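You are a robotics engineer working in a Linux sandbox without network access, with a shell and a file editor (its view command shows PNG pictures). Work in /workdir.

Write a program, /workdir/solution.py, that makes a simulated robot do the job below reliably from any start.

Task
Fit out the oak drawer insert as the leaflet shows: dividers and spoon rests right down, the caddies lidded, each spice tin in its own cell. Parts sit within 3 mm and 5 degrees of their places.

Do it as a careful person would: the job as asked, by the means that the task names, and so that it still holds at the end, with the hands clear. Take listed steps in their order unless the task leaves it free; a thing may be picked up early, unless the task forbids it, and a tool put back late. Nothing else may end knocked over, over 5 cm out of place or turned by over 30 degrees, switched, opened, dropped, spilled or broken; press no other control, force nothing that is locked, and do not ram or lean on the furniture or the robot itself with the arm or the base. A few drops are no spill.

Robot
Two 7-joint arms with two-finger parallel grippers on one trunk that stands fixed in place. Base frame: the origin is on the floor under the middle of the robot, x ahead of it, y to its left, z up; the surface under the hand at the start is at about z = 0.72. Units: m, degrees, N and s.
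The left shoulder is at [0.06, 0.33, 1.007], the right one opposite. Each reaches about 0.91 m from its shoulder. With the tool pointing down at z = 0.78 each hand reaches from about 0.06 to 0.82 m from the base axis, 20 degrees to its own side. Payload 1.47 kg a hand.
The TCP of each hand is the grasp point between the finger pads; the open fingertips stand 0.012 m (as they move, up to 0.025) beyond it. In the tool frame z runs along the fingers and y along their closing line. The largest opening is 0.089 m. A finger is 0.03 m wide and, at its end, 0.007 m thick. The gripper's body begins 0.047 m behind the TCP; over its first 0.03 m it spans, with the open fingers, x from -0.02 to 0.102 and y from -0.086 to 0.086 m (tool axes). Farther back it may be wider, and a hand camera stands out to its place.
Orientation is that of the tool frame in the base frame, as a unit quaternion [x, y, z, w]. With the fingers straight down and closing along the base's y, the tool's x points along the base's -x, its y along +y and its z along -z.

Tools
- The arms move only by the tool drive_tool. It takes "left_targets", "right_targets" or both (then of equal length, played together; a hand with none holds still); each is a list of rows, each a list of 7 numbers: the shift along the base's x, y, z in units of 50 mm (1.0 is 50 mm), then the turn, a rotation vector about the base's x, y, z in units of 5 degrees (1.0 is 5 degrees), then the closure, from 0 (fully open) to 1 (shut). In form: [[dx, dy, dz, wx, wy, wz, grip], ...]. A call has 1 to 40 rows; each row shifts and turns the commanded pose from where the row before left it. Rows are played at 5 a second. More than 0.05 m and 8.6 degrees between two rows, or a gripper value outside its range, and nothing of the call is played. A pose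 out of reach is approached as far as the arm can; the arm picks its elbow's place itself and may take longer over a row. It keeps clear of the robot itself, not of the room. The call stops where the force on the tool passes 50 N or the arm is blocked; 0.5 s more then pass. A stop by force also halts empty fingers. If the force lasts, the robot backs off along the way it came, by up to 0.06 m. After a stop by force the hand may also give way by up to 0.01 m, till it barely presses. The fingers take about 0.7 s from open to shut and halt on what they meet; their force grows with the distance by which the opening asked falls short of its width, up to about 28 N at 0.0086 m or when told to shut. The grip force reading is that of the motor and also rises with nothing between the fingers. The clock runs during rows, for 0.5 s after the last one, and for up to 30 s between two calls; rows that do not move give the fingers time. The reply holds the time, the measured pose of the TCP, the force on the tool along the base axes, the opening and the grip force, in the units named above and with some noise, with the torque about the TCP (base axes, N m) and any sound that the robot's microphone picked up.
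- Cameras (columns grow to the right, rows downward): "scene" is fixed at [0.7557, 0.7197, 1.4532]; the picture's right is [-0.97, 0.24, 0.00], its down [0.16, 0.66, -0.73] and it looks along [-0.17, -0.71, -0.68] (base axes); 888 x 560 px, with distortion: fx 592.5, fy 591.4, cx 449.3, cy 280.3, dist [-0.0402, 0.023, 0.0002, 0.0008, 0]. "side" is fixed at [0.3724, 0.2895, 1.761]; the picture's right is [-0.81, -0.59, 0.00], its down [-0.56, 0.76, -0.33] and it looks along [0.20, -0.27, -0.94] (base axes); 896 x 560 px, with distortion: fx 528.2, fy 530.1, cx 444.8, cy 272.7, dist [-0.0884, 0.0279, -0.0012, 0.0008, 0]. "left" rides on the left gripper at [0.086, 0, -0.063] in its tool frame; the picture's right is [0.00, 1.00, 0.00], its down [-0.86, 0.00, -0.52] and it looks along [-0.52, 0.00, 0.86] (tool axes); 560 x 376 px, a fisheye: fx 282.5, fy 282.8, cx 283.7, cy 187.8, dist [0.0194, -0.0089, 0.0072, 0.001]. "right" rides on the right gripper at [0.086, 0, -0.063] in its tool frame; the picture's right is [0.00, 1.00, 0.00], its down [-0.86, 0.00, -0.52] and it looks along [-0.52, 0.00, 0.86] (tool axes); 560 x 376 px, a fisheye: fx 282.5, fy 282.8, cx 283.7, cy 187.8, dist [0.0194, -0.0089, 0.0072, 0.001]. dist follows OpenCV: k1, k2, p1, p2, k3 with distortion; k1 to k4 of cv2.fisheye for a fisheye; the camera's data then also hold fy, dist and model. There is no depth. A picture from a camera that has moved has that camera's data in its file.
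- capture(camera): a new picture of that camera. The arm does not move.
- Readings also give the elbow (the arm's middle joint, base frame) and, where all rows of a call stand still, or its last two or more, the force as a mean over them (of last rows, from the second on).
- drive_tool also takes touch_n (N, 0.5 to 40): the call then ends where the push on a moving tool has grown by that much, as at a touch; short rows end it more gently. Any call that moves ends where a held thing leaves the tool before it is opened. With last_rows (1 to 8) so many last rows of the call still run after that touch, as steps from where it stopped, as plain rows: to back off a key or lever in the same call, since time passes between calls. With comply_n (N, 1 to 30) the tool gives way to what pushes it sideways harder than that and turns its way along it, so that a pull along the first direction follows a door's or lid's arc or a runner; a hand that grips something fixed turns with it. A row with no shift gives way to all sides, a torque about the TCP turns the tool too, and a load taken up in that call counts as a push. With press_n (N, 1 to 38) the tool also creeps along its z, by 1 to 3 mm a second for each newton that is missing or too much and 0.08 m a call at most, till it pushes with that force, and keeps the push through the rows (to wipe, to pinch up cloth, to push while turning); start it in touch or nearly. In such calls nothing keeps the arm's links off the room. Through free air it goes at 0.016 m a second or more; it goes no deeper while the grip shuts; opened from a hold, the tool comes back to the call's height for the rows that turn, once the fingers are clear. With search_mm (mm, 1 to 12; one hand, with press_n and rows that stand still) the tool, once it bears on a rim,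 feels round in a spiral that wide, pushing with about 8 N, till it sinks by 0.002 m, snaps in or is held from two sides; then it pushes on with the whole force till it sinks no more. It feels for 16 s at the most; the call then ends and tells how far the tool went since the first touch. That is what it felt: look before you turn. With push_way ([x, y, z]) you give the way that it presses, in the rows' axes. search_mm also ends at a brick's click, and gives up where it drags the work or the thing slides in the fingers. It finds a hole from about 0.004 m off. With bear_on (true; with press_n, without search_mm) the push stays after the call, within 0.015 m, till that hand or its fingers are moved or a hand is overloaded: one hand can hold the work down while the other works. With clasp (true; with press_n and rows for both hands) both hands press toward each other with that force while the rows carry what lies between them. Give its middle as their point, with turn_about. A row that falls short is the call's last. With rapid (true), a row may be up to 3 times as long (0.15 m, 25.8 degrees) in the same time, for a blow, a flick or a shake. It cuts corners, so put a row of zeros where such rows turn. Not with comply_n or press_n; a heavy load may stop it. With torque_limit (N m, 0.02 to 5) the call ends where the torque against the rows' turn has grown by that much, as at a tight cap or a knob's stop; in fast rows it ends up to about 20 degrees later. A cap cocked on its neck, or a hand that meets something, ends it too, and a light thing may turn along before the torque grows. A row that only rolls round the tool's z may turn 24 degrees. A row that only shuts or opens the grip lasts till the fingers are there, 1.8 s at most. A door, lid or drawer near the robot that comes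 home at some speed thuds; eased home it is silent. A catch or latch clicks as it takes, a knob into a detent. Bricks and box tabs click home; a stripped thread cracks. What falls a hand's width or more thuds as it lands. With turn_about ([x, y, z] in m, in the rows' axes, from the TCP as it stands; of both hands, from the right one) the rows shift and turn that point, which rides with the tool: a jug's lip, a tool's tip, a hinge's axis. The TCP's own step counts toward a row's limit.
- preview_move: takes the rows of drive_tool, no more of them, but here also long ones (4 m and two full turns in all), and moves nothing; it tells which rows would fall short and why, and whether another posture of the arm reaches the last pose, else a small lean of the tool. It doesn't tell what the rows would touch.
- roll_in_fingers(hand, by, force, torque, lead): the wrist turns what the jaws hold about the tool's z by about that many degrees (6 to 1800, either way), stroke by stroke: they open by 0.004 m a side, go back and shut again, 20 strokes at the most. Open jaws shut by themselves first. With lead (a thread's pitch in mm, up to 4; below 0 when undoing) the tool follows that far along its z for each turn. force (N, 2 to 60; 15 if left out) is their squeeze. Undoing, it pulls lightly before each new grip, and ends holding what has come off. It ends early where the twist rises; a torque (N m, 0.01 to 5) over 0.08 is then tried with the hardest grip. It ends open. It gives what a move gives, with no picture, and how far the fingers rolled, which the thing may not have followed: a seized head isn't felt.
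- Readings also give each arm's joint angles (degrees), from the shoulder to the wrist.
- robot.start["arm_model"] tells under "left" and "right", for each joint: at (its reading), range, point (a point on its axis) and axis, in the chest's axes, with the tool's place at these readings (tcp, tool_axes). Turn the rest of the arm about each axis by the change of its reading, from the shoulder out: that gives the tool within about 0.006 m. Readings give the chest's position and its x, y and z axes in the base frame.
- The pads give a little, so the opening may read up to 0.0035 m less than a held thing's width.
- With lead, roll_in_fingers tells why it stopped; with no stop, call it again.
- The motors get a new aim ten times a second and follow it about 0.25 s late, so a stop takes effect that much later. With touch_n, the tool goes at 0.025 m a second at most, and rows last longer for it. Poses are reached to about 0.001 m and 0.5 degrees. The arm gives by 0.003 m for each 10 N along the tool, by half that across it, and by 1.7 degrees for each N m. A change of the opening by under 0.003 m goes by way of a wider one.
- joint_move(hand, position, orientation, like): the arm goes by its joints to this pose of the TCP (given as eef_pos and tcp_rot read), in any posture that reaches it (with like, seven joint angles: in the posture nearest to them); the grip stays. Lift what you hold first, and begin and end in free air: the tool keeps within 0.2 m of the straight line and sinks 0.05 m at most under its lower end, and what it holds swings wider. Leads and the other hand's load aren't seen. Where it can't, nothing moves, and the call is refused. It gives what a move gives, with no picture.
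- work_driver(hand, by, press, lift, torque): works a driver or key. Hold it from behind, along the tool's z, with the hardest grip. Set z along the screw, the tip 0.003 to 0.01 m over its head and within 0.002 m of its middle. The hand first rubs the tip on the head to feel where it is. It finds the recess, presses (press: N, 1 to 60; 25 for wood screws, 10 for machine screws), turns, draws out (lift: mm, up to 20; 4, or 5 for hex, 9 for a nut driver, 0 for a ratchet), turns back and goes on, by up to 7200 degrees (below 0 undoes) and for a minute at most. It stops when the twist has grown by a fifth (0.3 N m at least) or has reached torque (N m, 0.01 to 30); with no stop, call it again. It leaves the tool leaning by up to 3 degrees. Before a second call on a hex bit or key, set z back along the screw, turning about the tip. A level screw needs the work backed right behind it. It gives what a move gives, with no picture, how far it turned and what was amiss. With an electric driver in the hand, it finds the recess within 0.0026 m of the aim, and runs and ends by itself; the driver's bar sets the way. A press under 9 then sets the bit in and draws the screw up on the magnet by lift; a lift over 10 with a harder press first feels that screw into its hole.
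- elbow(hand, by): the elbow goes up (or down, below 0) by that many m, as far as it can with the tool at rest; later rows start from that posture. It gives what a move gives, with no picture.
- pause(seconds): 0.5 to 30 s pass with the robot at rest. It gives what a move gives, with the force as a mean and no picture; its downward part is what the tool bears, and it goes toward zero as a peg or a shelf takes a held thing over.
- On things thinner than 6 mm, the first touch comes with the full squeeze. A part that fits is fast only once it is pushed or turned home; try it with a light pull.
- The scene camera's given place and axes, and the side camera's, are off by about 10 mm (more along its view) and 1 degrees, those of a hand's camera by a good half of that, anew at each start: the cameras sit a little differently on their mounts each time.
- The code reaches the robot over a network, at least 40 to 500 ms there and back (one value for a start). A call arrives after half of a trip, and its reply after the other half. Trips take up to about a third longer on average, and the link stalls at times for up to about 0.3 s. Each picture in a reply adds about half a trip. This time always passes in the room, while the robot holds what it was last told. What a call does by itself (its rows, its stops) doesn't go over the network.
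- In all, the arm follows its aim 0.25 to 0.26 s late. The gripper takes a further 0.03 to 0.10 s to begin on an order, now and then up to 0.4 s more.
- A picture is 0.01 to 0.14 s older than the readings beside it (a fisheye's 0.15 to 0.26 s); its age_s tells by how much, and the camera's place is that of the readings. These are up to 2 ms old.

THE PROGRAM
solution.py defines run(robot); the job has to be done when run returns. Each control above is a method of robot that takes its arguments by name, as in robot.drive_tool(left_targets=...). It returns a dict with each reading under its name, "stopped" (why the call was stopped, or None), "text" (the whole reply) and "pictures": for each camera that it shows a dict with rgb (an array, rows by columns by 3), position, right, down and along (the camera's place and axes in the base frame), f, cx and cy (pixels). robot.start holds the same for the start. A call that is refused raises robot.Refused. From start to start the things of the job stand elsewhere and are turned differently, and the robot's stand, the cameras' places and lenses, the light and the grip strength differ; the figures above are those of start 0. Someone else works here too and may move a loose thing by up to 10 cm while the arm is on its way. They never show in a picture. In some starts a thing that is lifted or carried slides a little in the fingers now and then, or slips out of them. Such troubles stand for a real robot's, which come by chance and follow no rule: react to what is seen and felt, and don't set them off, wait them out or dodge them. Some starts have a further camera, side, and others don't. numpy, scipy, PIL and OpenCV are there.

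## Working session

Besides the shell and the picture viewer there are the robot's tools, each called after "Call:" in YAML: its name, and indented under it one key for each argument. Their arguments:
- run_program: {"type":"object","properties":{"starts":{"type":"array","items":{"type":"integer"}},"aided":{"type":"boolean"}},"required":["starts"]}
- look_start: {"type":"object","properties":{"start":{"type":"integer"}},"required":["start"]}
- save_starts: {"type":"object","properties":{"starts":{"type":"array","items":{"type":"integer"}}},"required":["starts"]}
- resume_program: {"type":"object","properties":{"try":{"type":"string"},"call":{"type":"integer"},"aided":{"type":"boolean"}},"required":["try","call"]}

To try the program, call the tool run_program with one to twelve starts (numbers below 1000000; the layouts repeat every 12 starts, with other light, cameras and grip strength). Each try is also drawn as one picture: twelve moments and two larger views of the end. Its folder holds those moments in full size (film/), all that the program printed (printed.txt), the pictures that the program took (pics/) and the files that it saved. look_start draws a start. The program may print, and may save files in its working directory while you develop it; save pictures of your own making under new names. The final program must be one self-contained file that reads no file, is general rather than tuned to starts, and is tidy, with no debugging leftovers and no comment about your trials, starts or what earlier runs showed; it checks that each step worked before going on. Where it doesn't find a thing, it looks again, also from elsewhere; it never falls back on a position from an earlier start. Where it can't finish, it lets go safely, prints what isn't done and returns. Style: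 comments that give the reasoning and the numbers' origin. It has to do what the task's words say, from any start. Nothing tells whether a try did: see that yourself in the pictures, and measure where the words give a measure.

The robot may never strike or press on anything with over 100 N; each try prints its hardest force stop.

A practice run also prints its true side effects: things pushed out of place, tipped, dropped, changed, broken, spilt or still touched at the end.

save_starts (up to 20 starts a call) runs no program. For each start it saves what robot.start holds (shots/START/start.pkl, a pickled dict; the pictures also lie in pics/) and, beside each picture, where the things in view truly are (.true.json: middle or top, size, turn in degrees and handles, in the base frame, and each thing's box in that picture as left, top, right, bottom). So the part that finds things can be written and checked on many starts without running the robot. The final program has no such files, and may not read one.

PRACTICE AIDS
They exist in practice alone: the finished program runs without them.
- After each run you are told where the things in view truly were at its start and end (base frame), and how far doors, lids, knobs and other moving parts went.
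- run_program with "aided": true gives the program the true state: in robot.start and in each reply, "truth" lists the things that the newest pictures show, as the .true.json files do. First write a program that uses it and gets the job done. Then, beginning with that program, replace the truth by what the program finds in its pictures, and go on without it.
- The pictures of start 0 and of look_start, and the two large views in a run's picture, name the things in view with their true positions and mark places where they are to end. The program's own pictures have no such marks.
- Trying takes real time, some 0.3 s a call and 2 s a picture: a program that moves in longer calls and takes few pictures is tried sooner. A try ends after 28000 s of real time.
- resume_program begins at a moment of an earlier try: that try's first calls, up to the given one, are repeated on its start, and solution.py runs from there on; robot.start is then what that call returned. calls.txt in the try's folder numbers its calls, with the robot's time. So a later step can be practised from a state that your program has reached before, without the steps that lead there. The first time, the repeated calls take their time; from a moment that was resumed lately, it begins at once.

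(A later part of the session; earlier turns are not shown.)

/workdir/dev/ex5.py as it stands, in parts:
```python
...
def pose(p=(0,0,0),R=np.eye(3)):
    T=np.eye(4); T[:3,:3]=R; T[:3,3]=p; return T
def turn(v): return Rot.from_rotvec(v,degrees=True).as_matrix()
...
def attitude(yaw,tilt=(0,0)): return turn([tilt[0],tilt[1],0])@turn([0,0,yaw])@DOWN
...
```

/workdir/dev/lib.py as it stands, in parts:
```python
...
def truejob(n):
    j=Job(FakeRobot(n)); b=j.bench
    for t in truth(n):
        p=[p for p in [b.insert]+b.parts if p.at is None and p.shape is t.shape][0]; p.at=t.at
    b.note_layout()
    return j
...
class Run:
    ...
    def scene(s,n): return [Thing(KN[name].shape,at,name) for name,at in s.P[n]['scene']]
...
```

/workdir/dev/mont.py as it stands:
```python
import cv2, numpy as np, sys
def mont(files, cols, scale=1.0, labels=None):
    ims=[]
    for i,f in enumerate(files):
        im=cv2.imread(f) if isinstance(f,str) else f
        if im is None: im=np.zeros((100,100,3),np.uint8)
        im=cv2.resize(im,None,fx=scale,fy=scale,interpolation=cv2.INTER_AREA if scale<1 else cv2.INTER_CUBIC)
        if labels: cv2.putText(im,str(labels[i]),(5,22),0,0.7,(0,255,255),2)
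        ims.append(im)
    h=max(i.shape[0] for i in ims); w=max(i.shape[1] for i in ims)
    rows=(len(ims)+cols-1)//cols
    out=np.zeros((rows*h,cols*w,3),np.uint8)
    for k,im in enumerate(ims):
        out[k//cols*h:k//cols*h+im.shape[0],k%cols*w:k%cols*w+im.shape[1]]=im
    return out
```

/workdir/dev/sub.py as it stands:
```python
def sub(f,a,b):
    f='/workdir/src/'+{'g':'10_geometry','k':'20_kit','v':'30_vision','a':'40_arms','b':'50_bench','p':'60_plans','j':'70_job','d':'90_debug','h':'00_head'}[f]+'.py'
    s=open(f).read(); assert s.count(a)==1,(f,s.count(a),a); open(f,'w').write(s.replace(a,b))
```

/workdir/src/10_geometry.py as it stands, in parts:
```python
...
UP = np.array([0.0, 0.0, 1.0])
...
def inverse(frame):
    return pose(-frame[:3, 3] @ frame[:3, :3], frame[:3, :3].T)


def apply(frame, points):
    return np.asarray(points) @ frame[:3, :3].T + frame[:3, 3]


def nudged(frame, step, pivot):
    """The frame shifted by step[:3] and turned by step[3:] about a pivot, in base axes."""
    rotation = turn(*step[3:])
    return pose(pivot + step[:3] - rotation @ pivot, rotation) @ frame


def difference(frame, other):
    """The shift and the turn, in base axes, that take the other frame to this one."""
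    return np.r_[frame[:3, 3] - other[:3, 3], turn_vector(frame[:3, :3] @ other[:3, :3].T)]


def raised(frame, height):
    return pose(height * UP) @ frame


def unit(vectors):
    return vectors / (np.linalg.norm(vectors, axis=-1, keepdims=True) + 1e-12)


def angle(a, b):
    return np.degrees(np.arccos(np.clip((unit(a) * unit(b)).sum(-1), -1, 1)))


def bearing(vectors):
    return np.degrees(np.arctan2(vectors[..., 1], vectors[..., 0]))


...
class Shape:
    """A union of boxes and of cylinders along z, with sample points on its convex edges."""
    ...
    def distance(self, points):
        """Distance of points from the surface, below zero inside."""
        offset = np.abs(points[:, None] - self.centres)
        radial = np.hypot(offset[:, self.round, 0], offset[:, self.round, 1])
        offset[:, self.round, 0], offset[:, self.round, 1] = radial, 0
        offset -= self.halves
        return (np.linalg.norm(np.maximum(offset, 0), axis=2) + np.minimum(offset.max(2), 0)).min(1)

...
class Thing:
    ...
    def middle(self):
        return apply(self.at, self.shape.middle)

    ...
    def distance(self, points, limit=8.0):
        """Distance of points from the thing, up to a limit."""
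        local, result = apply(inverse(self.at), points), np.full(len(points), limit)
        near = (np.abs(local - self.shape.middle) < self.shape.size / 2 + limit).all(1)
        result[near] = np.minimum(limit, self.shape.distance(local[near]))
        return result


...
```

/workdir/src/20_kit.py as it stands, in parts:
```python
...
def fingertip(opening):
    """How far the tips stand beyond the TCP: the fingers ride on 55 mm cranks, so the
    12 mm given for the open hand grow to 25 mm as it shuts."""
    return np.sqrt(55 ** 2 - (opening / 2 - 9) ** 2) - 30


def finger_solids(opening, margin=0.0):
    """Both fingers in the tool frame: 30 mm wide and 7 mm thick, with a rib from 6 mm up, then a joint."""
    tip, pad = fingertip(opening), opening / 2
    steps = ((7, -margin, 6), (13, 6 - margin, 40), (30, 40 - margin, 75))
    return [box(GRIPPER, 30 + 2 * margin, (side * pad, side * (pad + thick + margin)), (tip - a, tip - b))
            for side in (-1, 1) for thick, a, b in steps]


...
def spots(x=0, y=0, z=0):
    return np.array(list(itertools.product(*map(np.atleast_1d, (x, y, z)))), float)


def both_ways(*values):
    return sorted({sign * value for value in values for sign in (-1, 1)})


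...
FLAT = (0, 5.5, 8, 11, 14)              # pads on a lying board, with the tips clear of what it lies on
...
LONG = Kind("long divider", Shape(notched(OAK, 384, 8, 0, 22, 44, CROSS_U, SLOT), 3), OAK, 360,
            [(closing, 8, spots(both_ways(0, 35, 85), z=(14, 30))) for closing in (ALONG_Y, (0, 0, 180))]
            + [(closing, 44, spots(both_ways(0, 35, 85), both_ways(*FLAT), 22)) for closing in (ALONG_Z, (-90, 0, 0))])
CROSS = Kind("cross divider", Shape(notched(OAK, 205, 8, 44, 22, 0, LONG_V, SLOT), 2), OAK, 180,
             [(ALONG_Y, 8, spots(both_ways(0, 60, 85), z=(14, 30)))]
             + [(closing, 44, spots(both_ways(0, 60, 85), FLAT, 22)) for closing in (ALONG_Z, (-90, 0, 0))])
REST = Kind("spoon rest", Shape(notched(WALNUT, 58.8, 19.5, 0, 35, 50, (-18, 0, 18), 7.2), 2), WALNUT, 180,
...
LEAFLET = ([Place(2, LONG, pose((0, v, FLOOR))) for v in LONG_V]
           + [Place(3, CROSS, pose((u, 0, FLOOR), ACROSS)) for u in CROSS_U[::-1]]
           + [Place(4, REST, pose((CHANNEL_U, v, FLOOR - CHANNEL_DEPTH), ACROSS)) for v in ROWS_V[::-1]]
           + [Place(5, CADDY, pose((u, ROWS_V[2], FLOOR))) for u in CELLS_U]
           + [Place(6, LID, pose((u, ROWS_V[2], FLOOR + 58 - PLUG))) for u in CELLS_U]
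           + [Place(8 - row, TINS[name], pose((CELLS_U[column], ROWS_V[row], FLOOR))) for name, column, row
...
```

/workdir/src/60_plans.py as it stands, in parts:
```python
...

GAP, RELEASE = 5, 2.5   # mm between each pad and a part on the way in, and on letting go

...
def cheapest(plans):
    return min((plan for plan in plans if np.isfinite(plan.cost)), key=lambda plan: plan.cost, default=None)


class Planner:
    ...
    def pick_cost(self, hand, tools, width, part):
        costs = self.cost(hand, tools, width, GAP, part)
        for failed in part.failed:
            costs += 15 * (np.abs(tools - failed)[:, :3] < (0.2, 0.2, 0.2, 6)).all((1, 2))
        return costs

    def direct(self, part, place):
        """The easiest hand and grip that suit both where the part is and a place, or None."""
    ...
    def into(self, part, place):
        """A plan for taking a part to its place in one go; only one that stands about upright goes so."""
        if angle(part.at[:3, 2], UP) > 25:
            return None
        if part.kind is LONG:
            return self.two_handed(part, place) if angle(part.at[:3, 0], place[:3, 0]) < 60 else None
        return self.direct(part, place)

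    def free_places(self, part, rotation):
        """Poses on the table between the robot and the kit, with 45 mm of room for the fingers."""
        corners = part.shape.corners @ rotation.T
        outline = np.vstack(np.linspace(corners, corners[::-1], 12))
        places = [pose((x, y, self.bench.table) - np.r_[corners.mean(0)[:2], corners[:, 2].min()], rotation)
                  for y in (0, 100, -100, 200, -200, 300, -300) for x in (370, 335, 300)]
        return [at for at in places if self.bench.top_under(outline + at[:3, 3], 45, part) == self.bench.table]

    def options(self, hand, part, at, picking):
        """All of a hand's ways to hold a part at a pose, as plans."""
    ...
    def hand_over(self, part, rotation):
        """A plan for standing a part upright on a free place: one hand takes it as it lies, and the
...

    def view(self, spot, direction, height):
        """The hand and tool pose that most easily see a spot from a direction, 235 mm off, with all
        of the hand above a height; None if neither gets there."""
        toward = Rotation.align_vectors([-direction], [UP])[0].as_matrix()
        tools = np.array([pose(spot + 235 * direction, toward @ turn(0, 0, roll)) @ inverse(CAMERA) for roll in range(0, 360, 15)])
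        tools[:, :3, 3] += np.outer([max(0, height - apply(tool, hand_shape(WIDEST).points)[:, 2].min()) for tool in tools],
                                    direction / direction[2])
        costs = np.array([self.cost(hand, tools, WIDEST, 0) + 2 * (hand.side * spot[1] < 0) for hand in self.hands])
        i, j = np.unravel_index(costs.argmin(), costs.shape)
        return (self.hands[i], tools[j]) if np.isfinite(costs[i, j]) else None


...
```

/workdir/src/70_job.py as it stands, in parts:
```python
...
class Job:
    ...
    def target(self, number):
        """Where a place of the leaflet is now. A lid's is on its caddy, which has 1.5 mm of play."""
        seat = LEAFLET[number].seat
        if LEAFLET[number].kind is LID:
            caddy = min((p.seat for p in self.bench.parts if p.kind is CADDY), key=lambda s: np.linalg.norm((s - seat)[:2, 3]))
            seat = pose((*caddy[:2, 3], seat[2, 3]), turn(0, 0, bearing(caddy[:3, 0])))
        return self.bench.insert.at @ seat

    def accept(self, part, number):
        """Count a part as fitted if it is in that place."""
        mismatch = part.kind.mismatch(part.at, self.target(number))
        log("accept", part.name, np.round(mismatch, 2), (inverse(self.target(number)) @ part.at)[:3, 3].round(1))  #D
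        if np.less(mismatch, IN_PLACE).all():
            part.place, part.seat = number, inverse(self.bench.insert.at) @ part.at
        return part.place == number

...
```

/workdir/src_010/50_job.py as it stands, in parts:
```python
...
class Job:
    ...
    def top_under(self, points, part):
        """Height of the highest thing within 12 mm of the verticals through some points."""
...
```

```bash
cd /workdir/dev; cat > drop.py <<'E'
"""My own drop model (MuJoCo, from the measured shapes): plausible poses of fallen parts."""
from lib import *
import mujoco
def geoms(shape,extra=''):
    return ''.join(f'<geom type="{"cylinder" if r else "box"}" pos="{c[0]/1e3} {c[1]/1e3} {c[2]/1e3}" size="{(f"{h[0]/1e3} {h[2]/1e3}" if r else f"{h[0]/1e3} {h[1]/1e3} {h[2]/1e3}")}" {extra}/>' for r,c,h in zip(shape.round,shape.centres,shape.halves))
def pq(T): return T[:3,3]/1e3, Rotation.from_matrix(T[:3,:3]).as_quat()[[3,0,1,2]]
def attr(T): p,q=pq(T); return f'pos="{p[0]} {p[1]} {p[2]}" quat="{q[0]} {q[1]} {q[2]} {q[3]}"'
def simulate(b,part,vel=None,push=None,T=2.0):
    free=[part]+[p for p in b.parts if p is not part and p.place is None and p.at is not None and part.distance(apply(p.at,p.shape.corners),999.).min()<90 and p.kind not in (LONG,CROSS)]
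    x='<mujoco><option timestep="0.001" cone="elliptic"/><default><geom friction="0.5 0.002 0.0004" condim="6" density="550" solref="0.004 0.6"/></default><worldbody>'
    x+=f'<geom type="box" pos="0.6 0 0.67" size="0.38 0.9 0.05"/><geom type="box" pos="0.6 -0.64 0.9" size="1 0.05 0.3"/>'
    for t in free: x+=f'<body {attr(t.at)}><freejoint/>{geoms(t.shape)}</body>'
    for t in b.scene(*free): x+=f'<body {attr(t.at)}>{geoms(t.shape)}</body>'
    if push is not None: x+=f'<body mocap="true" {attr(push[0])}>{geoms(Shape(finger_solids(0)))}</body>'
    m=mujoco.MjModel.from_xml_string(x+'</worldbody></mujoco>'); d=mujoco.MjData(m)
    if vel is not None: d.qvel[:6]=vel
    if push is not None:
        p0=d.mocap_pos[0].copy(); n=int(np.linalg.norm(push[1])/0.04)
        for k in range(n): d.mocap_pos[0]=p0+push[1]/1e3*k/n; mujoco.mj_step(m,d)
        for k in range(500): d.mocap_pos[0,2]+=0.0002; mujoco.mj_step(m,d)
    mujoco.mj_step(m,d,int(T*1000))
    for i,t in enumerate(free):
        q=d.qpos[7*i:7*i+7]; t.at=pose(q[:3]*1e3,Rotation.from_quat(q[[4,5,6,3]]).as_matrix())
def case(seed,step=None):
    rng=np.random.default_rng(seed); n=seed%12; i=int(rng.integers(15)) if step is None else step
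    j=truejob(n); b=j.bench
    for k in range(i+1):
        part=min([p for p in b.parts if p.kind is LEAFLET[k].kind and p.place is None],key=lambda p: np.linalg.norm(p.middle[:2]-(300,0)))
        if k<i: part.at=j.target(k); j.accept(part,k)
    place=j.target(i); place=min((place@s for s in part.kind.symmetries),key=lambda T:angle(T[:3,0],part.at[:3,0]))
    h=max(b.top_under(np.vstack(np.linspace(part.corners,apply(place,part.shape.corners),30)),20,part),782)+15
    share=[0,rng.uniform(0,.5),rng.uniform(0,1)][rng.choice(3,p=[.35,.45,.2])]
    a=raised(part.at,h-part.at[2,3]); e=raised(place,max(h-place[2,3],0))
    part.at=nudged(a,share*difference(e,a),a[:3,3])
    spin=rng.normal(0,2.5,3)*(np.array([1,.1,.1]) if part.kind is LONG else np.array([1,.4,.4]) if part.kind is CROSS else 1)
    simulate(b,part,np.r_[unit(e[:3,3]-a[:3,3])*0.1*(share>0)+rng.normal(0,0.06,3)*[1,1,0],spin])
    return j,part,i,share
if __name__=='__main__':
    out={}
    for seed in range(int(sys.argv[1]),int(sys.argv[2])):
        j,part,i,share=case(seed,seed//12%15); b=j.bench
        out[seed]=dict(i=i,share=share,k=b.parts.index(part),parts=[(p.at,p.place,p.seat) for p in b.parts])
    pickle.dump(out,open(f'drops{sys.argv[1]}.pkl','wb'))
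E
(time python3 drop.py 0 180) 2>&1 | grep -v '^$\|user\|sys' & python3 drop.py 180 360; wait; cat > mc.py <<'E'
from drop import *
D={}
for f in glob.glob('drops*.pkl'): D.update(pickle.load(open(f,'rb')))
def load(seed):
    c=D[seed]; j=truejob(seed%12)
    for p,(at,pl,seat) in zip(j.bench.parts,c['parts']): p.at,p.place,p.seat=at,pl,seat
    return j,j.bench.parts[c['k']],c['i']
def where(part): return '%s (%.0f %.0f %.0f) tilt %.0f'%(part.name[:6],*part.middle,angle(part.at[:3,2],UP))
E
python3 - <<'E'
from mc import *
from collections import Counter
C=defaultdict(Counter)
for s in D:
    c=D[s]; at=c['parts'][c['k']][0]; kind=LEAFLET[c['i']].kind; t=angle(at[:3,2],UP)
    C[kind.name[-6:] if 'tin' not in kind.name else 'tin']['off' if at[2,3]<700 else 'up' if t<10 else 'side' if abs(t-90)<5 else 'down' if t>170 else 'lean']+=1
for k,v in C.items(): print(k,dict(v))
E
```

```text
real	0m14.180s
ivider {'lean': 24, 'up': 34, 'side': 38}
n rest {'side': 37, 'up': 25, 'lean': 10}
caddy {'up': 30, 'side': 14, 'lean': 4}
lid {'up': 45, 'lean': 3}
tin {'up': 46, 'side': 41, 'lean': 8, 'down': 1}
```

```bash
cd /workdir/dev; cat > m1.py <<'E'
from mc import *
for s in sorted(D)[int(sys.argv[1])::2]:
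    j,part,i=load(s); P=j.planner; t0=time.time(); tg=j.target(i)
    if j.accept(part,i): continue
    r='into' if P.into(part,tg) else None
    if not r:
        al=[P.direct(part,at) for at in P.free_places(part,tg[:3,:3])[:1]]; al=cheapest(p for p in al if p and p.cost<18)
        r='alone' if al else 'over' if P.hand_over(part,tg[:3,:3]) else None
    if not r: r='NOMEET' if any(P.options(h,part,part.at,True) for h in j.arms.hands) else 'NOGRIP'
    print(s,r,where(part),'%.0fs'%(time.time()-t0),flush=True)
E
(timeout 560 python3 m1.py 0 > /tmp/a.txt & timeout 560 python3 m1.py 1 > /tmp/b.txt; wait); cat /tmp/a.txt /tmp/b.txt | awk '{print $2}' | sort | uniq -c; cat /tmp/a.txt /tmp/b.txt | grep NO | sort -k3,3 | cut -d' ' -f1-12 | paste - - | cut -c1-130
```

```text
     38 NOGRIP
      1 NOMEET
     41 alone
    173 into
    107 over
208 NOGRIP cross  (618 207 737) tilt 111 1s	211 NOGRIP cross  (623 262 743) tilt 90 2s
214 NOGRIP cross  (623 211 734) tilt 118 1s	215 NOGRIP cross  (607 243 748) tilt 52 1s
222 NOGRIP cross  (604 241 743) tilt 90 2s	25 NOGRIP cross  (620 263 743) tilt 90 4s
26 NOGRIP cross  (613 223 752) tilt 62 2s	27 NOGRIP cross  (614 263 743) tilt 90 2s
30 NOGRIP cross  (613 238 748) tilt 74 2s	32 NOGRIP cross  (628 216 735) tilt 59 2s
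39 NOGRIP cross  (615 332 734) tilt 120 1s	44 NOGRIP cross  (611 236 754) tilt 32 2s
46 NOMEET cross  (611 260 743) tilt 90 2s	0 NOGRIP long d (773 -4 758) tilt 41 7s
10 NOGRIP long d (712 -5 724) tilt 90 2s	14 NOGRIP long d (710 -1 733) tilt 63 2s
17 NOGRIP long d (709 -13 733) tilt 64 2s	181 NOGRIP long d (698 15 729) tilt 103 1s
189 NOGRIP long d (672 -18 742) tilt 0 2s	19 NOGRIP long d (796 -15 754) tilt 3 1s
190 NOGRIP long d (723 7 736) tilt 56 2s	193 NOGRIP long d (768 10 743) tilt 90 1s
194 NOGRIP long d (794 -8 754) tilt 11 1s	195 NOGRIP long d (818 -7 736) tilt 126 1s
196 NOGRIP long d (686 -8 741) tilt 33 2s	197 NOGRIP long d (673 -3 742) tilt 0 2s
198 NOGRIP long d (836 -15 724) tilt 90 1s	2 NOGRIP long d (710 5 734) tilt 60 2s
20 NOGRIP long d (815 -16 737) tilt 131 2s	200 NOGRIP long d (793 -22 754) tilt 10 1s
201 NOGRIP long d (700 -17 724) tilt 90 2s	202 NOGRIP long d (684 -10 742) tilt 23 2s
21 NOGRIP long d (677 -24 738) tilt 47 2s	22 NOGRIP long d (800 -3 755) tilt 3 2s
23 NOGRIP long d (846 -11 724) tilt 90 1s	3 NOGRIP long d (724 -9 735) tilt 90 7s
8 NOGRIP long d (766 -5 746) tilt 76 3s	150 NOGRIP paprik (555 -236 748) tilt 89 4s
76 NOGRIP spoon  (590 228 734) tilt 90 1s	
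```

```bash
cd /workdir/dev; python3 - <<'E'
from sub import sub
sub('k','[(closing, 44, spots(both_ways(0, 60, 85), FLAT, 22)) for closing','[(closing, 44, spots(both_ways(0, 60, 85, 100), FLAT, 22)) for closing')
sub('p','''GAP, RELEASE = 5, 2.5   # mm between each pad and a part on the way in, and on letting go''','''GAP, TIGHT = 5, 2.5     # mm between each open pad and a part: as a rule, and where room is scarce''')
sub('p','''        costs = self.cost(hand, tools, width, GAP, part)
        for failed''','''        costs = self.cost(hand, tools, width, GAP, part)
        cramped = np.isinf(costs)
        costs[cramped] = 8 + self.cost(hand, tools[cramped], width, TIGHT, part)
        for failed''')
sub('p','''    def view(self, spot, direction, height):''','''    def clasp(self, part, rotation):
        """A plan for lifting a long divider out by its ends, between the backs of both hands' shut
        fingers, and for putting it on a free place: upright if the wrists can roll so far, else flat."""
        axis, plans = part.at[:3, 0] * np.sign(part.at[1, 0]), []
        along = turn(0, 0, bearing(part.at[:3, 0]))
        lies = [along @ turn(roll, 0, 0) for roll in (0, 90, -90)]
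        places = [(at, price) for lie, price in zip(lies, (0, 12, 12)) for at in self.free_places(part, lie)[:1]]
        for swing, rise in itertools.product(range(-15, 51, 5), (0, 5, 10)):
            holds, cost = {}, rise / 2
            for hand in self.hands:
                # The fingers' lowest corner goes just past the middle of the end, but not onto the table.
                frame = pose(rotation=turn(*swing * -axis) @ Rotation.align_vectors([axis], [(0, 1, 0)])[0].as_matrix() @ attitude(0))
                back = apply(frame, spots((-15, 15), 0, fingertip(0)))
                spot = part.middle + hand.side * axis * (part.shape.size[0] / 2 + 7)
                spot[2] = max(spot[2] - 10, self.bench.table + 1.5) + rise
                tool = pose(spot - back[back[:, 2].argmin()] + 0.4 * (back[:, 2].argmin() * 2 - 1) * np.diff(back, axis=0)[0] * (back[0, 2] - back[1, 2] < 1)) @ frame
                holds[hand] = inverse(part.at) @ tool
            plans.append(None)
        return None

    def view(self, spot, direction, height):''')
E
sed -i 's/RELEASE/TIGHT/g' ../src/60_plans.py ../src/70_job.py; grep -n TIGHT ../src/*.py | cut -c1-140
```

```text
../src/60_plans.py:5:GAP, TIGHT = 5, 2.5     # mm between each open pad and a part: as a rule, and where room is scarce
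../src/60_plans.py:33:        costs[cramped] = 8 + self.cost(hand, tools[cramped], width, TIGHT, part)
../src/60_plans.py:48:                         + self.cost(hand, place @ holds, grip.width, TIGHT, part))
../src/60_plans.py:65:                         + self.cost(hand, (place @ holds[hand])[None], 8, TIGHT, part)[0])
../src/60_plans.py:91:                     else self.cost(hand, at @ holds, grip.width, TIGHT, part))
../src/70_job.py:186:        self.arms.open_to(load.holds, max(load.width, *(hand.opening for hand in load.holds)) + 2 * TIGHT)
../src/70_job.py:194:            costs = [(sum(self.planner.cost(hand, (at @ hold)[None], load.width, TIGHT, part)[0]
```

```bash
cd /workdir; ls; ls src dev; wc -l src/*; cat build.sh
```

```text
build.sh
dev
keep_010.py
lg
pics
raw
runs
shots
solution.py
src
src_010
start0
view
dev:
base.py
cal0.pkl
cal1.pkl
cal10.pkl
cal11.pkl
cal2.pkl
cal3.pkl
cal4.pkl
cal5.pkl
cal6.pkl
cal7.pkl
cal8.pkl
cal9.pkl
cam.py
colours.py
colours2.py
drop.py
drops0.pkl
drops180.pkl
ex1.py
ex2.py
ex3.py
ex4.py
ex5.py
fit0.py
lib.py
m1.py
mc.py
mont.py
parts0.pkl
parts1.pkl
parts10.pkl
parts11.pkl
parts2.pkl
parts3.pkl
parts4.pkl
parts5.pkl
parts6.pkl
parts7.pkl
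parts8.pkl
parts9.pkl
rect.py
score.py
sub.py
t1.py
t10.py
t11.py
t12.py
t13.py
t2.py
t3.py
t4.py
t5.py
t6.py
t7.py
t8.py
t9.py
x0.pkl

src:
00_head.py
10_geometry.py
20_kit.py
30_vision.py
40_arms.py
50_bench.py
60_plans.py
70_job.py
90_debug.py
    1 src/00_head.py
  193 src/10_geometry.py
  192 src/20_kit.py
  308 src/30_vision.py
  203 src/40_arms.py
  166 src/50_bench.py
  164 src/60_plans.py
  467 src/70_job.py
   48 src/90_debug.py
 1742 total
#!/bin/bash
cd /workdir
if [ "$1" = final ]; then cat src/0*.py src/[1-8]*.py | grep -v '  #D$' > solution.py; else cat src/[0-9]*.py > solution.py; fi
python3 -c "import ast;ast.parse(open('solution.py').read())"
```

```bash
cd /workdir; cat src/00_head.py src/10_geometry.py src/20_kit.py
```

```text
"""Fit out the oak drawer insert as its leaflet shows."""
import collections
import functools
import itertools

import cv2
import numpy as np
from scipy import ndimage
from scipy.spatial.transform import Rotation

cv2.setNumThreads(1)


# ================================================================ poses

UP = np.array([0.0, 0.0, 1.0])


def turn(*vector):
    """Rotation matrix of a rotation vector in degrees."""
    return cv2.Rodrigues(np.radians(np.array(vector, float)))[0]


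def turn_vector(rotation):
    return Rotation.from_matrix(rotation).as_rotvec(degrees=True)


def pose(place=(0, 0, 0), rotation=np.eye(3)):
    result = np.eye(4)
    result[:3, :3], result[:3, 3] = rotation, place
    return result


def inverse(frame):
    return pose(-frame[:3, 3] @ frame[:3, :3], frame[:3, :3].T)


def apply(frame, points):
    return np.asarray(points) @ frame[:3, :3].T + frame[:3, 3]


def nudged(frame, step, pivot):
    """The frame shifted by step[:3] and turned by step[3:] about a pivot, in base axes."""
    rotation = turn(*step[3:])
    return pose(pivot + step[:3] - rotation @ pivot, rotation) @ frame


def difference(frame, other):
    """The shift and the turn, in base axes, that take the other frame to this one."""
    return np.r_[frame[:3, 3] - other[:3, 3], turn_vector(frame[:3, :3] @ other[:3, :3].T)]


def raised(frame, height):
    return pose(height * UP) @ frame


def unit(vectors):
    return vectors / (np.linalg.norm(vectors, axis=-1, keepdims=True) + 1e-12)


def angle(a, b):
    return np.degrees(np.arccos(np.clip((unit(a) * unit(b)).sum(-1), -1, 1)))


def bearing(vectors):
    return np.degrees(np.arctan2(vectors[..., 1], vectors[..., 0]))


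def wrapped(degrees, period=360):
    return (degrees + period / 2) % period - period / 2


def spread(low, high, pitch):
    """Midpoints of equal steps, about a pitch long, from low to high."""
    count = max(1, round((high - low) / pitch))
    return low + (np.arange(count) + 0.5) * (high - low) / count


# ================================================================ shapes

TOP, OAK, WALNUT, RED, GREEN, YELLOW, BLACK, STEEL, GRIPPER = range(9)


def box(stuff, x, y, z):
    """A solid from its extent along each axis: (from, to), or one number for a centred width."""
    extents = [(-e / 2, e / 2) if np.isscalar(e) else sorted(e) for e in (x, y, z)]
    return stuff, False, extents


def disc(stuff, diameter, z):
    return stuff, True, box(stuff, diameter, diameter, z)[2]


def between(length, gaps, width):
    """The stretches of a centred length that are left between gaps of the given width."""
    ends = [-length / 2, *(g + s * width / 2 for g in gaps for s in (-1, 1)), length / 2]
    return list(zip(ends[::2], ends[1::2]))


class Shape:
    """A union of boxes and of cylinders along z, with sample points on its convex edges."""

    def __init__(self, solids, pitch=None):
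        self.stuff, self.round, extents = map(np.array, zip(*solids))
        self.centres, self.halves = extents.mean(2), np.diff(extents)[..., 0] / 2
        self.low, self.high = extents[..., 0].min(0), extents[..., 1].max(0)
        self.middle, self.size = (self.low + self.high) / 2, self.high - self.low
        self.corners = self.middle + self.size / 2 * list(itertools.product((-1, 1), repeat=3))
        if pitch:
            self.sample_edges(pitch)

    def sample_edges(self, pitch):
        rows = []                       # point, tangent, the two faces' normals, stuff, smooth
        for centre, half, is_round, stuff in zip(self.centres, self.halves, self.round, self.stuff):
            if is_round:
                for yaw, side in itertools.product(spread(0, 360, 57 * pitch / half[0]), (-1, 1)):
                    out, along, _ = turn(0, 0, yaw).T
                    rows.append((centre + out * half[0] + side * half[2] * UP, along, out, side * UP, stuff, False))
                # A cylinder's outline depends on the view: lines every 6 degrees stand for it.
                for yaw, z in itertools.product(spread(0, 360, 6), spread(-half[2], half[2], pitch)):
                    before, out, after = (turn(0, 0, yaw + d)[:, 0] for d in (-3, 0, 3))
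                    rows.append((centre + out * half[0] + z * UP, UP, before, after, stuff, True))
                continue
            for axis, a, b in itertools.product(range(3), (-1, 1), (-1, 1)):
                along, first, second = np.roll(np.eye(3), -axis, 0) * [[1], [a], [b]]
                for s in spread(-half[axis], half[axis], pitch):
                    rows.append((centre + (first + second) * half + s * along, along, first, second, stuff, False))
        points, tangents, first, second, stuff, smooth = map(np.array, zip(*rows))
        # Where solids abut there is no edge: just outside either face must be air.
        inside = np.where(smooth[:, None], 0.0, 0.05)
        keep = ((self.distance(points + 0.2 * first - inside * second) > 0)
                & (self.distance(points + 0.2 * second - inside * first) > 0))
        self.points, self.tangents, self.edge_stuff, self.smooth = (a[keep] for a in (points, tangents, stuff, smooth))
        self.normals = np.stack([first, second], 1)[keep]

    def distance(self, points):
        """Distance of points from the surface, below zero inside."""
        offset = np.abs(points[:, None] - self.centres)
        radial = np.hypot(offset[:, self.round, 0], offset[:, self.round, 1])
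        offset[:, self.round, 0], offset[:, self.round, 1] = radial, 0
        offset -= self.halves
        return (np.linalg.norm(np.maximum(offset, 0), axis=2) + np.minimum(offset.max(2), 0)).min(1)

    def cast(self, origin, rays):
        """How far each ray goes before it enters the shape (inf for a miss), and what it meets."""
        start = origin - self.centres
        slope = 1 / (rays[:, None] + 1e-12)
        enter = -start * slope - self.halves * np.abs(slope)
        leave = -start * slope + self.halves * np.abs(slope)
        for k in np.flatnonzero(self.round):
            flat = (rays[:, :2] ** 2).sum(1) + 1e-12
            closest = -(rays[:, :2] @ start[k, :2]) / flat
            chord = closest ** 2 - (start[k, :2] @ start[k, :2] - self.halves[k, 0] ** 2) / flat
            chord = np.where(chord > 0, np.sqrt(np.abs(chord)), -1)
            enter[:, k, 0], leave[:, k, 0] = closest - chord, closest + chord
        enter, leave = enter.max(2), leave.min(2)
        depth = np.where((enter < leave) & (enter > 0), enter, np.inf)
        return depth.min(1), self.stuff[depth.argmin(1)]


class Thing:
    """A shape at a pose; the pose is None while its whereabouts are unknown."""

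    def __init__(self, shape, at=None, name="", held=False):
        self.shape, self.at, self.name, self.held = shape, at, name, held

    @property
    def middle(self):
        return apply(self.at, self.shape.middle)

    @property
    def corners(self):
        return apply(self.at, self.shape.corners)

    def distance(self, points, limit=8.0):
        """Distance of points from the thing, up to a limit."""
        local, result = apply(inverse(self.at), points), np.full(len(points), limit)
        near = (np.abs(local - self.shape.middle) < self.shape.size / 2 + limit).all(1)
        result[near] = np.minimum(limit, self.shape.distance(local[near]))
        return result


def cast(things, origin, rays):
    """Depth and stuff of the nearest of several things along each ray; a miss is the table top."""
    depth, stuff = np.full(len(rays), np.inf), np.full(len(rays), TOP)
    for thing in things:
        start, local = apply(inverse(thing.at), origin), rays @ thing.at[:3, :3]
        ends = (np.stack([thing.shape.low, thing.shape.high])[:, None] - start) / (local + 1e-12)
        near = np.flatnonzero(ends.min(0).max(1) < np.minimum(ends.max(0).min(1), depth))
        if len(near):
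            found, met = thing.shape.cast(start, local[near])
            closer = found < depth[near]
            depth[near[closer]], stuff[near[closer]] = found[closer], met[closer]
    return depth, stuff


# ================================================================ the kit
# Sizes are measured on the parts. Each part's origin is the middle of its foot, with z up.
# In the insert, u runs along its length toward the cells and v across it.

FLOOR, RIM = 12, 56                     # heights of the insert's floor and of its walls
CHANNEL_U, CHANNEL_DEPTH = -94.3, 6     # the channel in the floor that takes the spoon rests
LONG_V, CROSS_U = (-34.5, 34.5), (55, 124)      # grooves for the dividers
ROWS_V, CELLS_U = (-69, 0, 69), (89.5, 158.5)   # middles of the 61 mm cells between them
SLOT = 9                                # grooves and notches, for dividers 8 mm thick
PLUG = 6                                # depth of a lid's plug
RACK = 5                                # how high the dividers stand in their racks


def comb(stuff, length, thickness, z, slots, width):
    """The boxes of a board along x that are left between slots."""
    return [box(stuff, x, thickness, z) for x in between(length, slots, width)]


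def notched(stuff, length, thickness, back, root, tip, slots, width):
    """A board that is solid from height back to root and notched from there to tip. The notches'
    mouths are chamfered, which a step of 1.1 mm stands for."""
    mouth = tip - 1.1 * np.sign(tip - root)
    return ([box(stuff, length, thickness, (back, root))]
            + comb(stuff, length, thickness, (root, mouth), slots, width)
            + comb(stuff, length, thickness, (mouth, tip), slots, width + 2.2))


def insert_solids():
    """Floor, 6 mm walls, and a 4 mm lining whose gaps are the grooves."""
    solids = [box(OAK, 398, 219, (0, FLOOR - CHANNEL_DEPTH))]
    solids += comb(OAK, 398, 219, (FLOOR - CHANNEL_DEPTH, FLOOR), [CHANNEL_U], 22)
    for side in (-1, 1):
        solids += [box(OAK, 398, (103.5 * side, 109.5 * side), (0, RIM)),
                   box(OAK, (193 * side, 199 * side), 207, (0, RIM))]
        solids += comb(OAK, 386, (99.5 * side, 103.5 * side), (0, RIM), CROSS_U, SLOT)
        solids += [box(OAK, (189 * side, 193 * side), v, (0, RIM)) for v in between(199, LONG_V, SLOT)]
    return solids


def rack_solids(length, slots):
    """A rack for dividers of that length, which stand on its 5 mm plate in the slots of two bars."""
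    width, end = np.ptp(slots) + 30, 0.38 * length
    return [box(OAK, 2 * end, width, (-RACK, 0))] + [box(OAK, (side * end, side * (end - 20)), y, (0, 14))
                                                     for side in (-1, 1) for y in between(width, slots, 10.5)]


def fingertip(opening):
    """How far the tips stand beyond the TCP: the fingers ride on 55 mm cranks, so the
    12 mm given for the open hand grow to 25 mm as it shuts."""
    return np.sqrt(55 ** 2 - (opening / 2 - 9) ** 2) - 30


def finger_solids(opening, margin=0.0):
    """Both fingers in the tool frame: 30 mm wide and 7 mm thick, with a rib from 6 mm up, then a joint."""
    tip, pad = fingertip(opening), opening / 2
    steps = ((7, -margin, 6), (13, 6 - margin, 40), (30, 40 - margin, 75))
    return [box(GRIPPER, 30 + 2 * margin, (side * pad, side * (pad + thick + margin)), (tip - a, tip - b))
            for side in (-1, 1) for thick, a, b in steps]


def skin(solid, pitch):
    """Points all over the faces of a box."""
    axes = [np.linspace(a, b, int(np.ceil((b - a) / pitch)) + 1) for a, b in solid[2]]
    points = np.array(list(itertools.product(*axes)))
    return points[((points == points.min(0)) | (points == points.max(0))).any(1)]


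@functools.lru_cache(None)
def hand_shape(opening):
    """The hand in the tool frame: fingers, knuckles, body, its side box, the camera and the wrist.
    Its points cover the surface, most closely near the tips."""
    solids = finger_solids(opening) + [
        box(GRIPPER, 40, 104 + 0.76 * opening, (fingertip(opening) - 55, -70)),
        box(GRIPPER, 76, 100, (-47, -140)), box(GRIPPER, (-55, -30), 36, (-78, -118)),
        box(GRIPPER, (70, 105), 32, (-63, -97)), box(GRIPPER, 90, 90, (-140, -290))]
    shape = Shape(solids)
    shape.points = np.vstack([skin(s, 4 + (fingertip(opening) - s[2][2][1]) / 6) for s in solids])
    return shape


def spots(x=0, y=0, z=0):
    return np.array(list(itertools.product(*map(np.atleast_1d, (x, y, z)))), float)


def both_ways(*values):
    return sorted({sign * value for value in values for sign in (-1, 1)})


Grip = collections.namedtuple("Grip", "tool width flaw")
ALONG_X, ALONG_Y, ALONG_Z = (0, 0, 90), (0, 0, 0), (90, 0, 0)       # turns of y onto a closing line


class Kind:
    """A kind of part. period: the turn about z after which it is the same again.
    pinches: where the pads may go, as (closing line, width, places of the pads' middle)."""

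    def __init__(self, name, shape, stuff, period, pinches=()):
        self.name, self.shape, self.stuff, self.period, self.pinches = name, shape, stuff, period, pinches
        self.symmetries = np.array([pose(rotation=turn(0, 0, yaw)) for yaw in range(0, 360, period)])

    def grip(self, closing, width, middle, swing):
        """Pads about a point of the part, the tool swung about the closing line. Its flaw grows as
        the contact narrows and as it moves out along the part, and is inf for a grip that won't do."""
        rotation = turn(*closing) @ turn(0, 180 + swing, 0)
        tool = pose(middle + rotation[:, 2] * (8 - fingertip(width)), rotation)     # tips 8 mm past the point
        pad = apply(tool, skin(box(GRIPPER, 30, (width / 2 - 0.8,) * 2, (-10, fingertip(width))), 1.5))
        touching = pad[self.shape.distance(pad) < 0.5] @ turn(*closing)
        contact = np.ptp(touching, axis=0)[[0, 2]].min() if len(touching) else 0
        if contact < 4.4 or self.shape.distance(apply(tool, hand_shape(width + 5).points)).min() < 1.2:
            return Grip(tool, width, np.inf)
        return Grip(tool, width, 60 / min(contact, 20) + abs(middle[0]) / 12)

    def grips(self):
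        swings = both_ways(0, 8, 15, 22, 30, 45, 60, 75, 90, 105, 120, 135, 150, 165) + [180]
        grips = [self.grip(closing, width, middle, swing)
                 for closing, width, middles in self.pinches for middle in middles for swing in swings]
        return [grip for grip in grips if np.isfinite(grip.flaw)]

    def lies(self):
        """The ways that a fallen part may lie, as rotations, those flat on a face first. They are
        22.5 degrees apart, and for a long part so close that its ends are within 8 mm of one."""
        steps = max(4, round(self.shape.size[0] / 20))
        turns = itertools.product(np.arange(16) * 22.5, np.arange(-steps, steps + 1) * 90 / steps)
        lies = []
        for roll, pitch in sorted(turns, key=lambda t: t[0] % 90 + t[1] % 90):
            lie = turn(0, pitch, 0) @ turn(roll, 0, 0)
            known = [(self.symmetries[:, :3, :3] @ other[2] @ lie[2]).max() for other in lies]
            if np.ptp(self.shape.corners @ lie[2]) < 120 and max(known, default=0) < np.cos(np.radians(60 / steps)):
                lies.append(lie)
        return lies

    def flips(self):
        """The turns about its middle that leave the part's outline much the same, though not the part."""
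        size, middle, flips = self.shape.size, pose(self.shape.middle), [np.eye(4)]
        for rotation in Rotation.create_group("O").as_matrix():
            flip = middle @ pose(rotation=rotation) @ inverse(middle)
            if np.abs(np.abs(rotation) @ size - size).max() < 10 and min(self.mismatch(flip, f)[1] for f in flips) > 45:
                flips.append(flip)
        return flips[1:]

    def mismatch(self, at, other):
        """Distance between the middles and angle between two poses, which may differ by a symmetry."""
        change = inverse(other) @ at
        twist = wrapped(turn_vector(change[:3, :3])[2], self.period) if self.period >= 90 else 0
        return np.linalg.norm(apply(change, self.shape.middle) - self.shape.middle), np.hypot(twist, angle(change[:3, 2], UP))


# Each kind's first pinch is the usual one; the others are for tight spots and for fallen parts.
FLAT = (0, 5.5, 8, 11, 14)              # pads on a lying board, with the tips clear of what it lies on
INSERT = Kind("insert", Shape(insert_solids(), 4), OAK, 360)
LONG = Kind("long divider", Shape(notched(OAK, 384, 8, 0, 22, 44, CROSS_U, SLOT), 3), OAK, 360,
            [(closing, 8, spots(both_ways(0, 35, 85), z=(14, 30))) for closing in (ALONG_Y, (0, 0, 180))]
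            + [(closing, 44, spots(both_ways(0, 35, 85), both_ways(*FLAT), 22)) for closing in (ALONG_Z, (-90, 0, 0))])
CROSS = Kind("cross divider", Shape(notched(OAK, 205, 8, 44, 22, 0, LONG_V, SLOT), 2), OAK, 180,
             [(ALONG_Y, 8, spots(both_ways(0, 60, 85), z=(14, 30)))]
             + [(closing, 44, spots(both_ways(0, 60, 85, 100), FLAT, 22)) for closing in (ALONG_Z, (-90, 0, 0))])
REST = Kind("spoon rest", Shape(notched(WALNUT, 58.8, 19.5, 0, 35, 50, (-18, 0, 18), 7.2), 2), WALNUT, 180,
            [(ALONG_Y, 19.5, spots(both_ways(0, 18), z=(14, 28, 34, 44))),
             (ALONG_X, 58.8, spots(0, both_ways(0, 5, 10), (10, 22, 42)))]
            + [(closing, 50, spots(0, (0, 5, 10), 25)) for closing in (ALONG_Z, (-90, 0, 0))])
CADDY = Kind("caddy", Shape([box(WALNUT, 58, 58, (0, 5))]
                            + [box(WALNUT, 58, (24 * s, 29 * s), (5, 58)) for s in (-1, 1)]
                            + [box(WALNUT, (24 * s, 29 * s), 48, (5, 58)) for s in (-1, 1)], 2), WALNUT, 90,
             [(ALONG_Y, 58, np.r_[spots(z=(2, 16, 30, 42, 54, 56, 58)), spots(both_ways(14, 27), z=29)])]
             + [(closing, 58, spots((0, 14, 27), z=29)) for closing in (ALONG_Z, (-90, 0, 0))])
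LID = Kind("lid", Shape([box(OAK, 47, 47, (0, PLUG)), box(OAK, 58, 58, (PLUG, 12)),
                         disc(WALNUT, 15.7, (12, 25.6))], 2), OAK, 90,
           [((0, 0, yaw), 16, spots(z=(22, 24, 26, 27.5))) for yaw in (0, 45)]
           + [(ALONG_Y, 58, spots(both_ways(0, 14, 27), z=(0, 6, 12)))])
TINS = {name: Kind(name + " tin", Shape([disc(STEEL, 52, (0, 1)), disc(STEEL, 54, (1, 48)),
                                         disc(colour, 56, (48, 61)), disc(colour, 54, (61, 62))], 2), colour, 15,
                   [(ALONG_Y, 56, spots(both_ways(0, 8), z=(44, 54, 57, 60.5))), (ALONG_Y, 54, spots(z=(4, 16, 28)))]
                   + [(closing, 62, spots((0, 14, 24), z=31)) for closing in (ALONG_Z, (-90, 0, 0))])
        for name, colour in (("pepper", BLACK), ("paprika", RED), ("thyme", GREEN), ("curry", YELLOW))}

# The leaflet's steps: each part's place in the insert. Seen with the cells to the right, the
# caddies fill the far row, pepper and paprika the middle one, thyme and curry the near one.
# The tins' step counts as two here: the middle row is checked while fingers still fit in beside it.
Place = collections.namedtuple("Place", "step kind seat")
ACROSS = turn(0, 0, 90)
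LEAFLET = ([Place(2, LONG, pose((0, v, FLOOR))) for v in LONG_V]
           + [Place(3, CROSS, pose((u, 0, FLOOR), ACROSS)) for u in CROSS_U[::-1]]
           + [Place(4, REST, pose((CHANNEL_U, v, FLOOR - CHANNEL_DEPTH), ACROSS)) for v in ROWS_V[::-1]]
           + [Place(5, CADDY, pose((u, ROWS_V[2], FLOOR))) for u in CELLS_U]
           + [Place(6, LID, pose((u, ROWS_V[2], FLOOR + 58 - PLUG))) for u in CELLS_U]
           + [Place(8 - row, TINS[name], pose((CELLS_U[column], ROWS_V[row], FLOOR))) for name, column, row
              in (("pepper", 0, 1), ("paprika", 1, 1), ("thyme", 0, 0), ("curry", 1, 0))])
```

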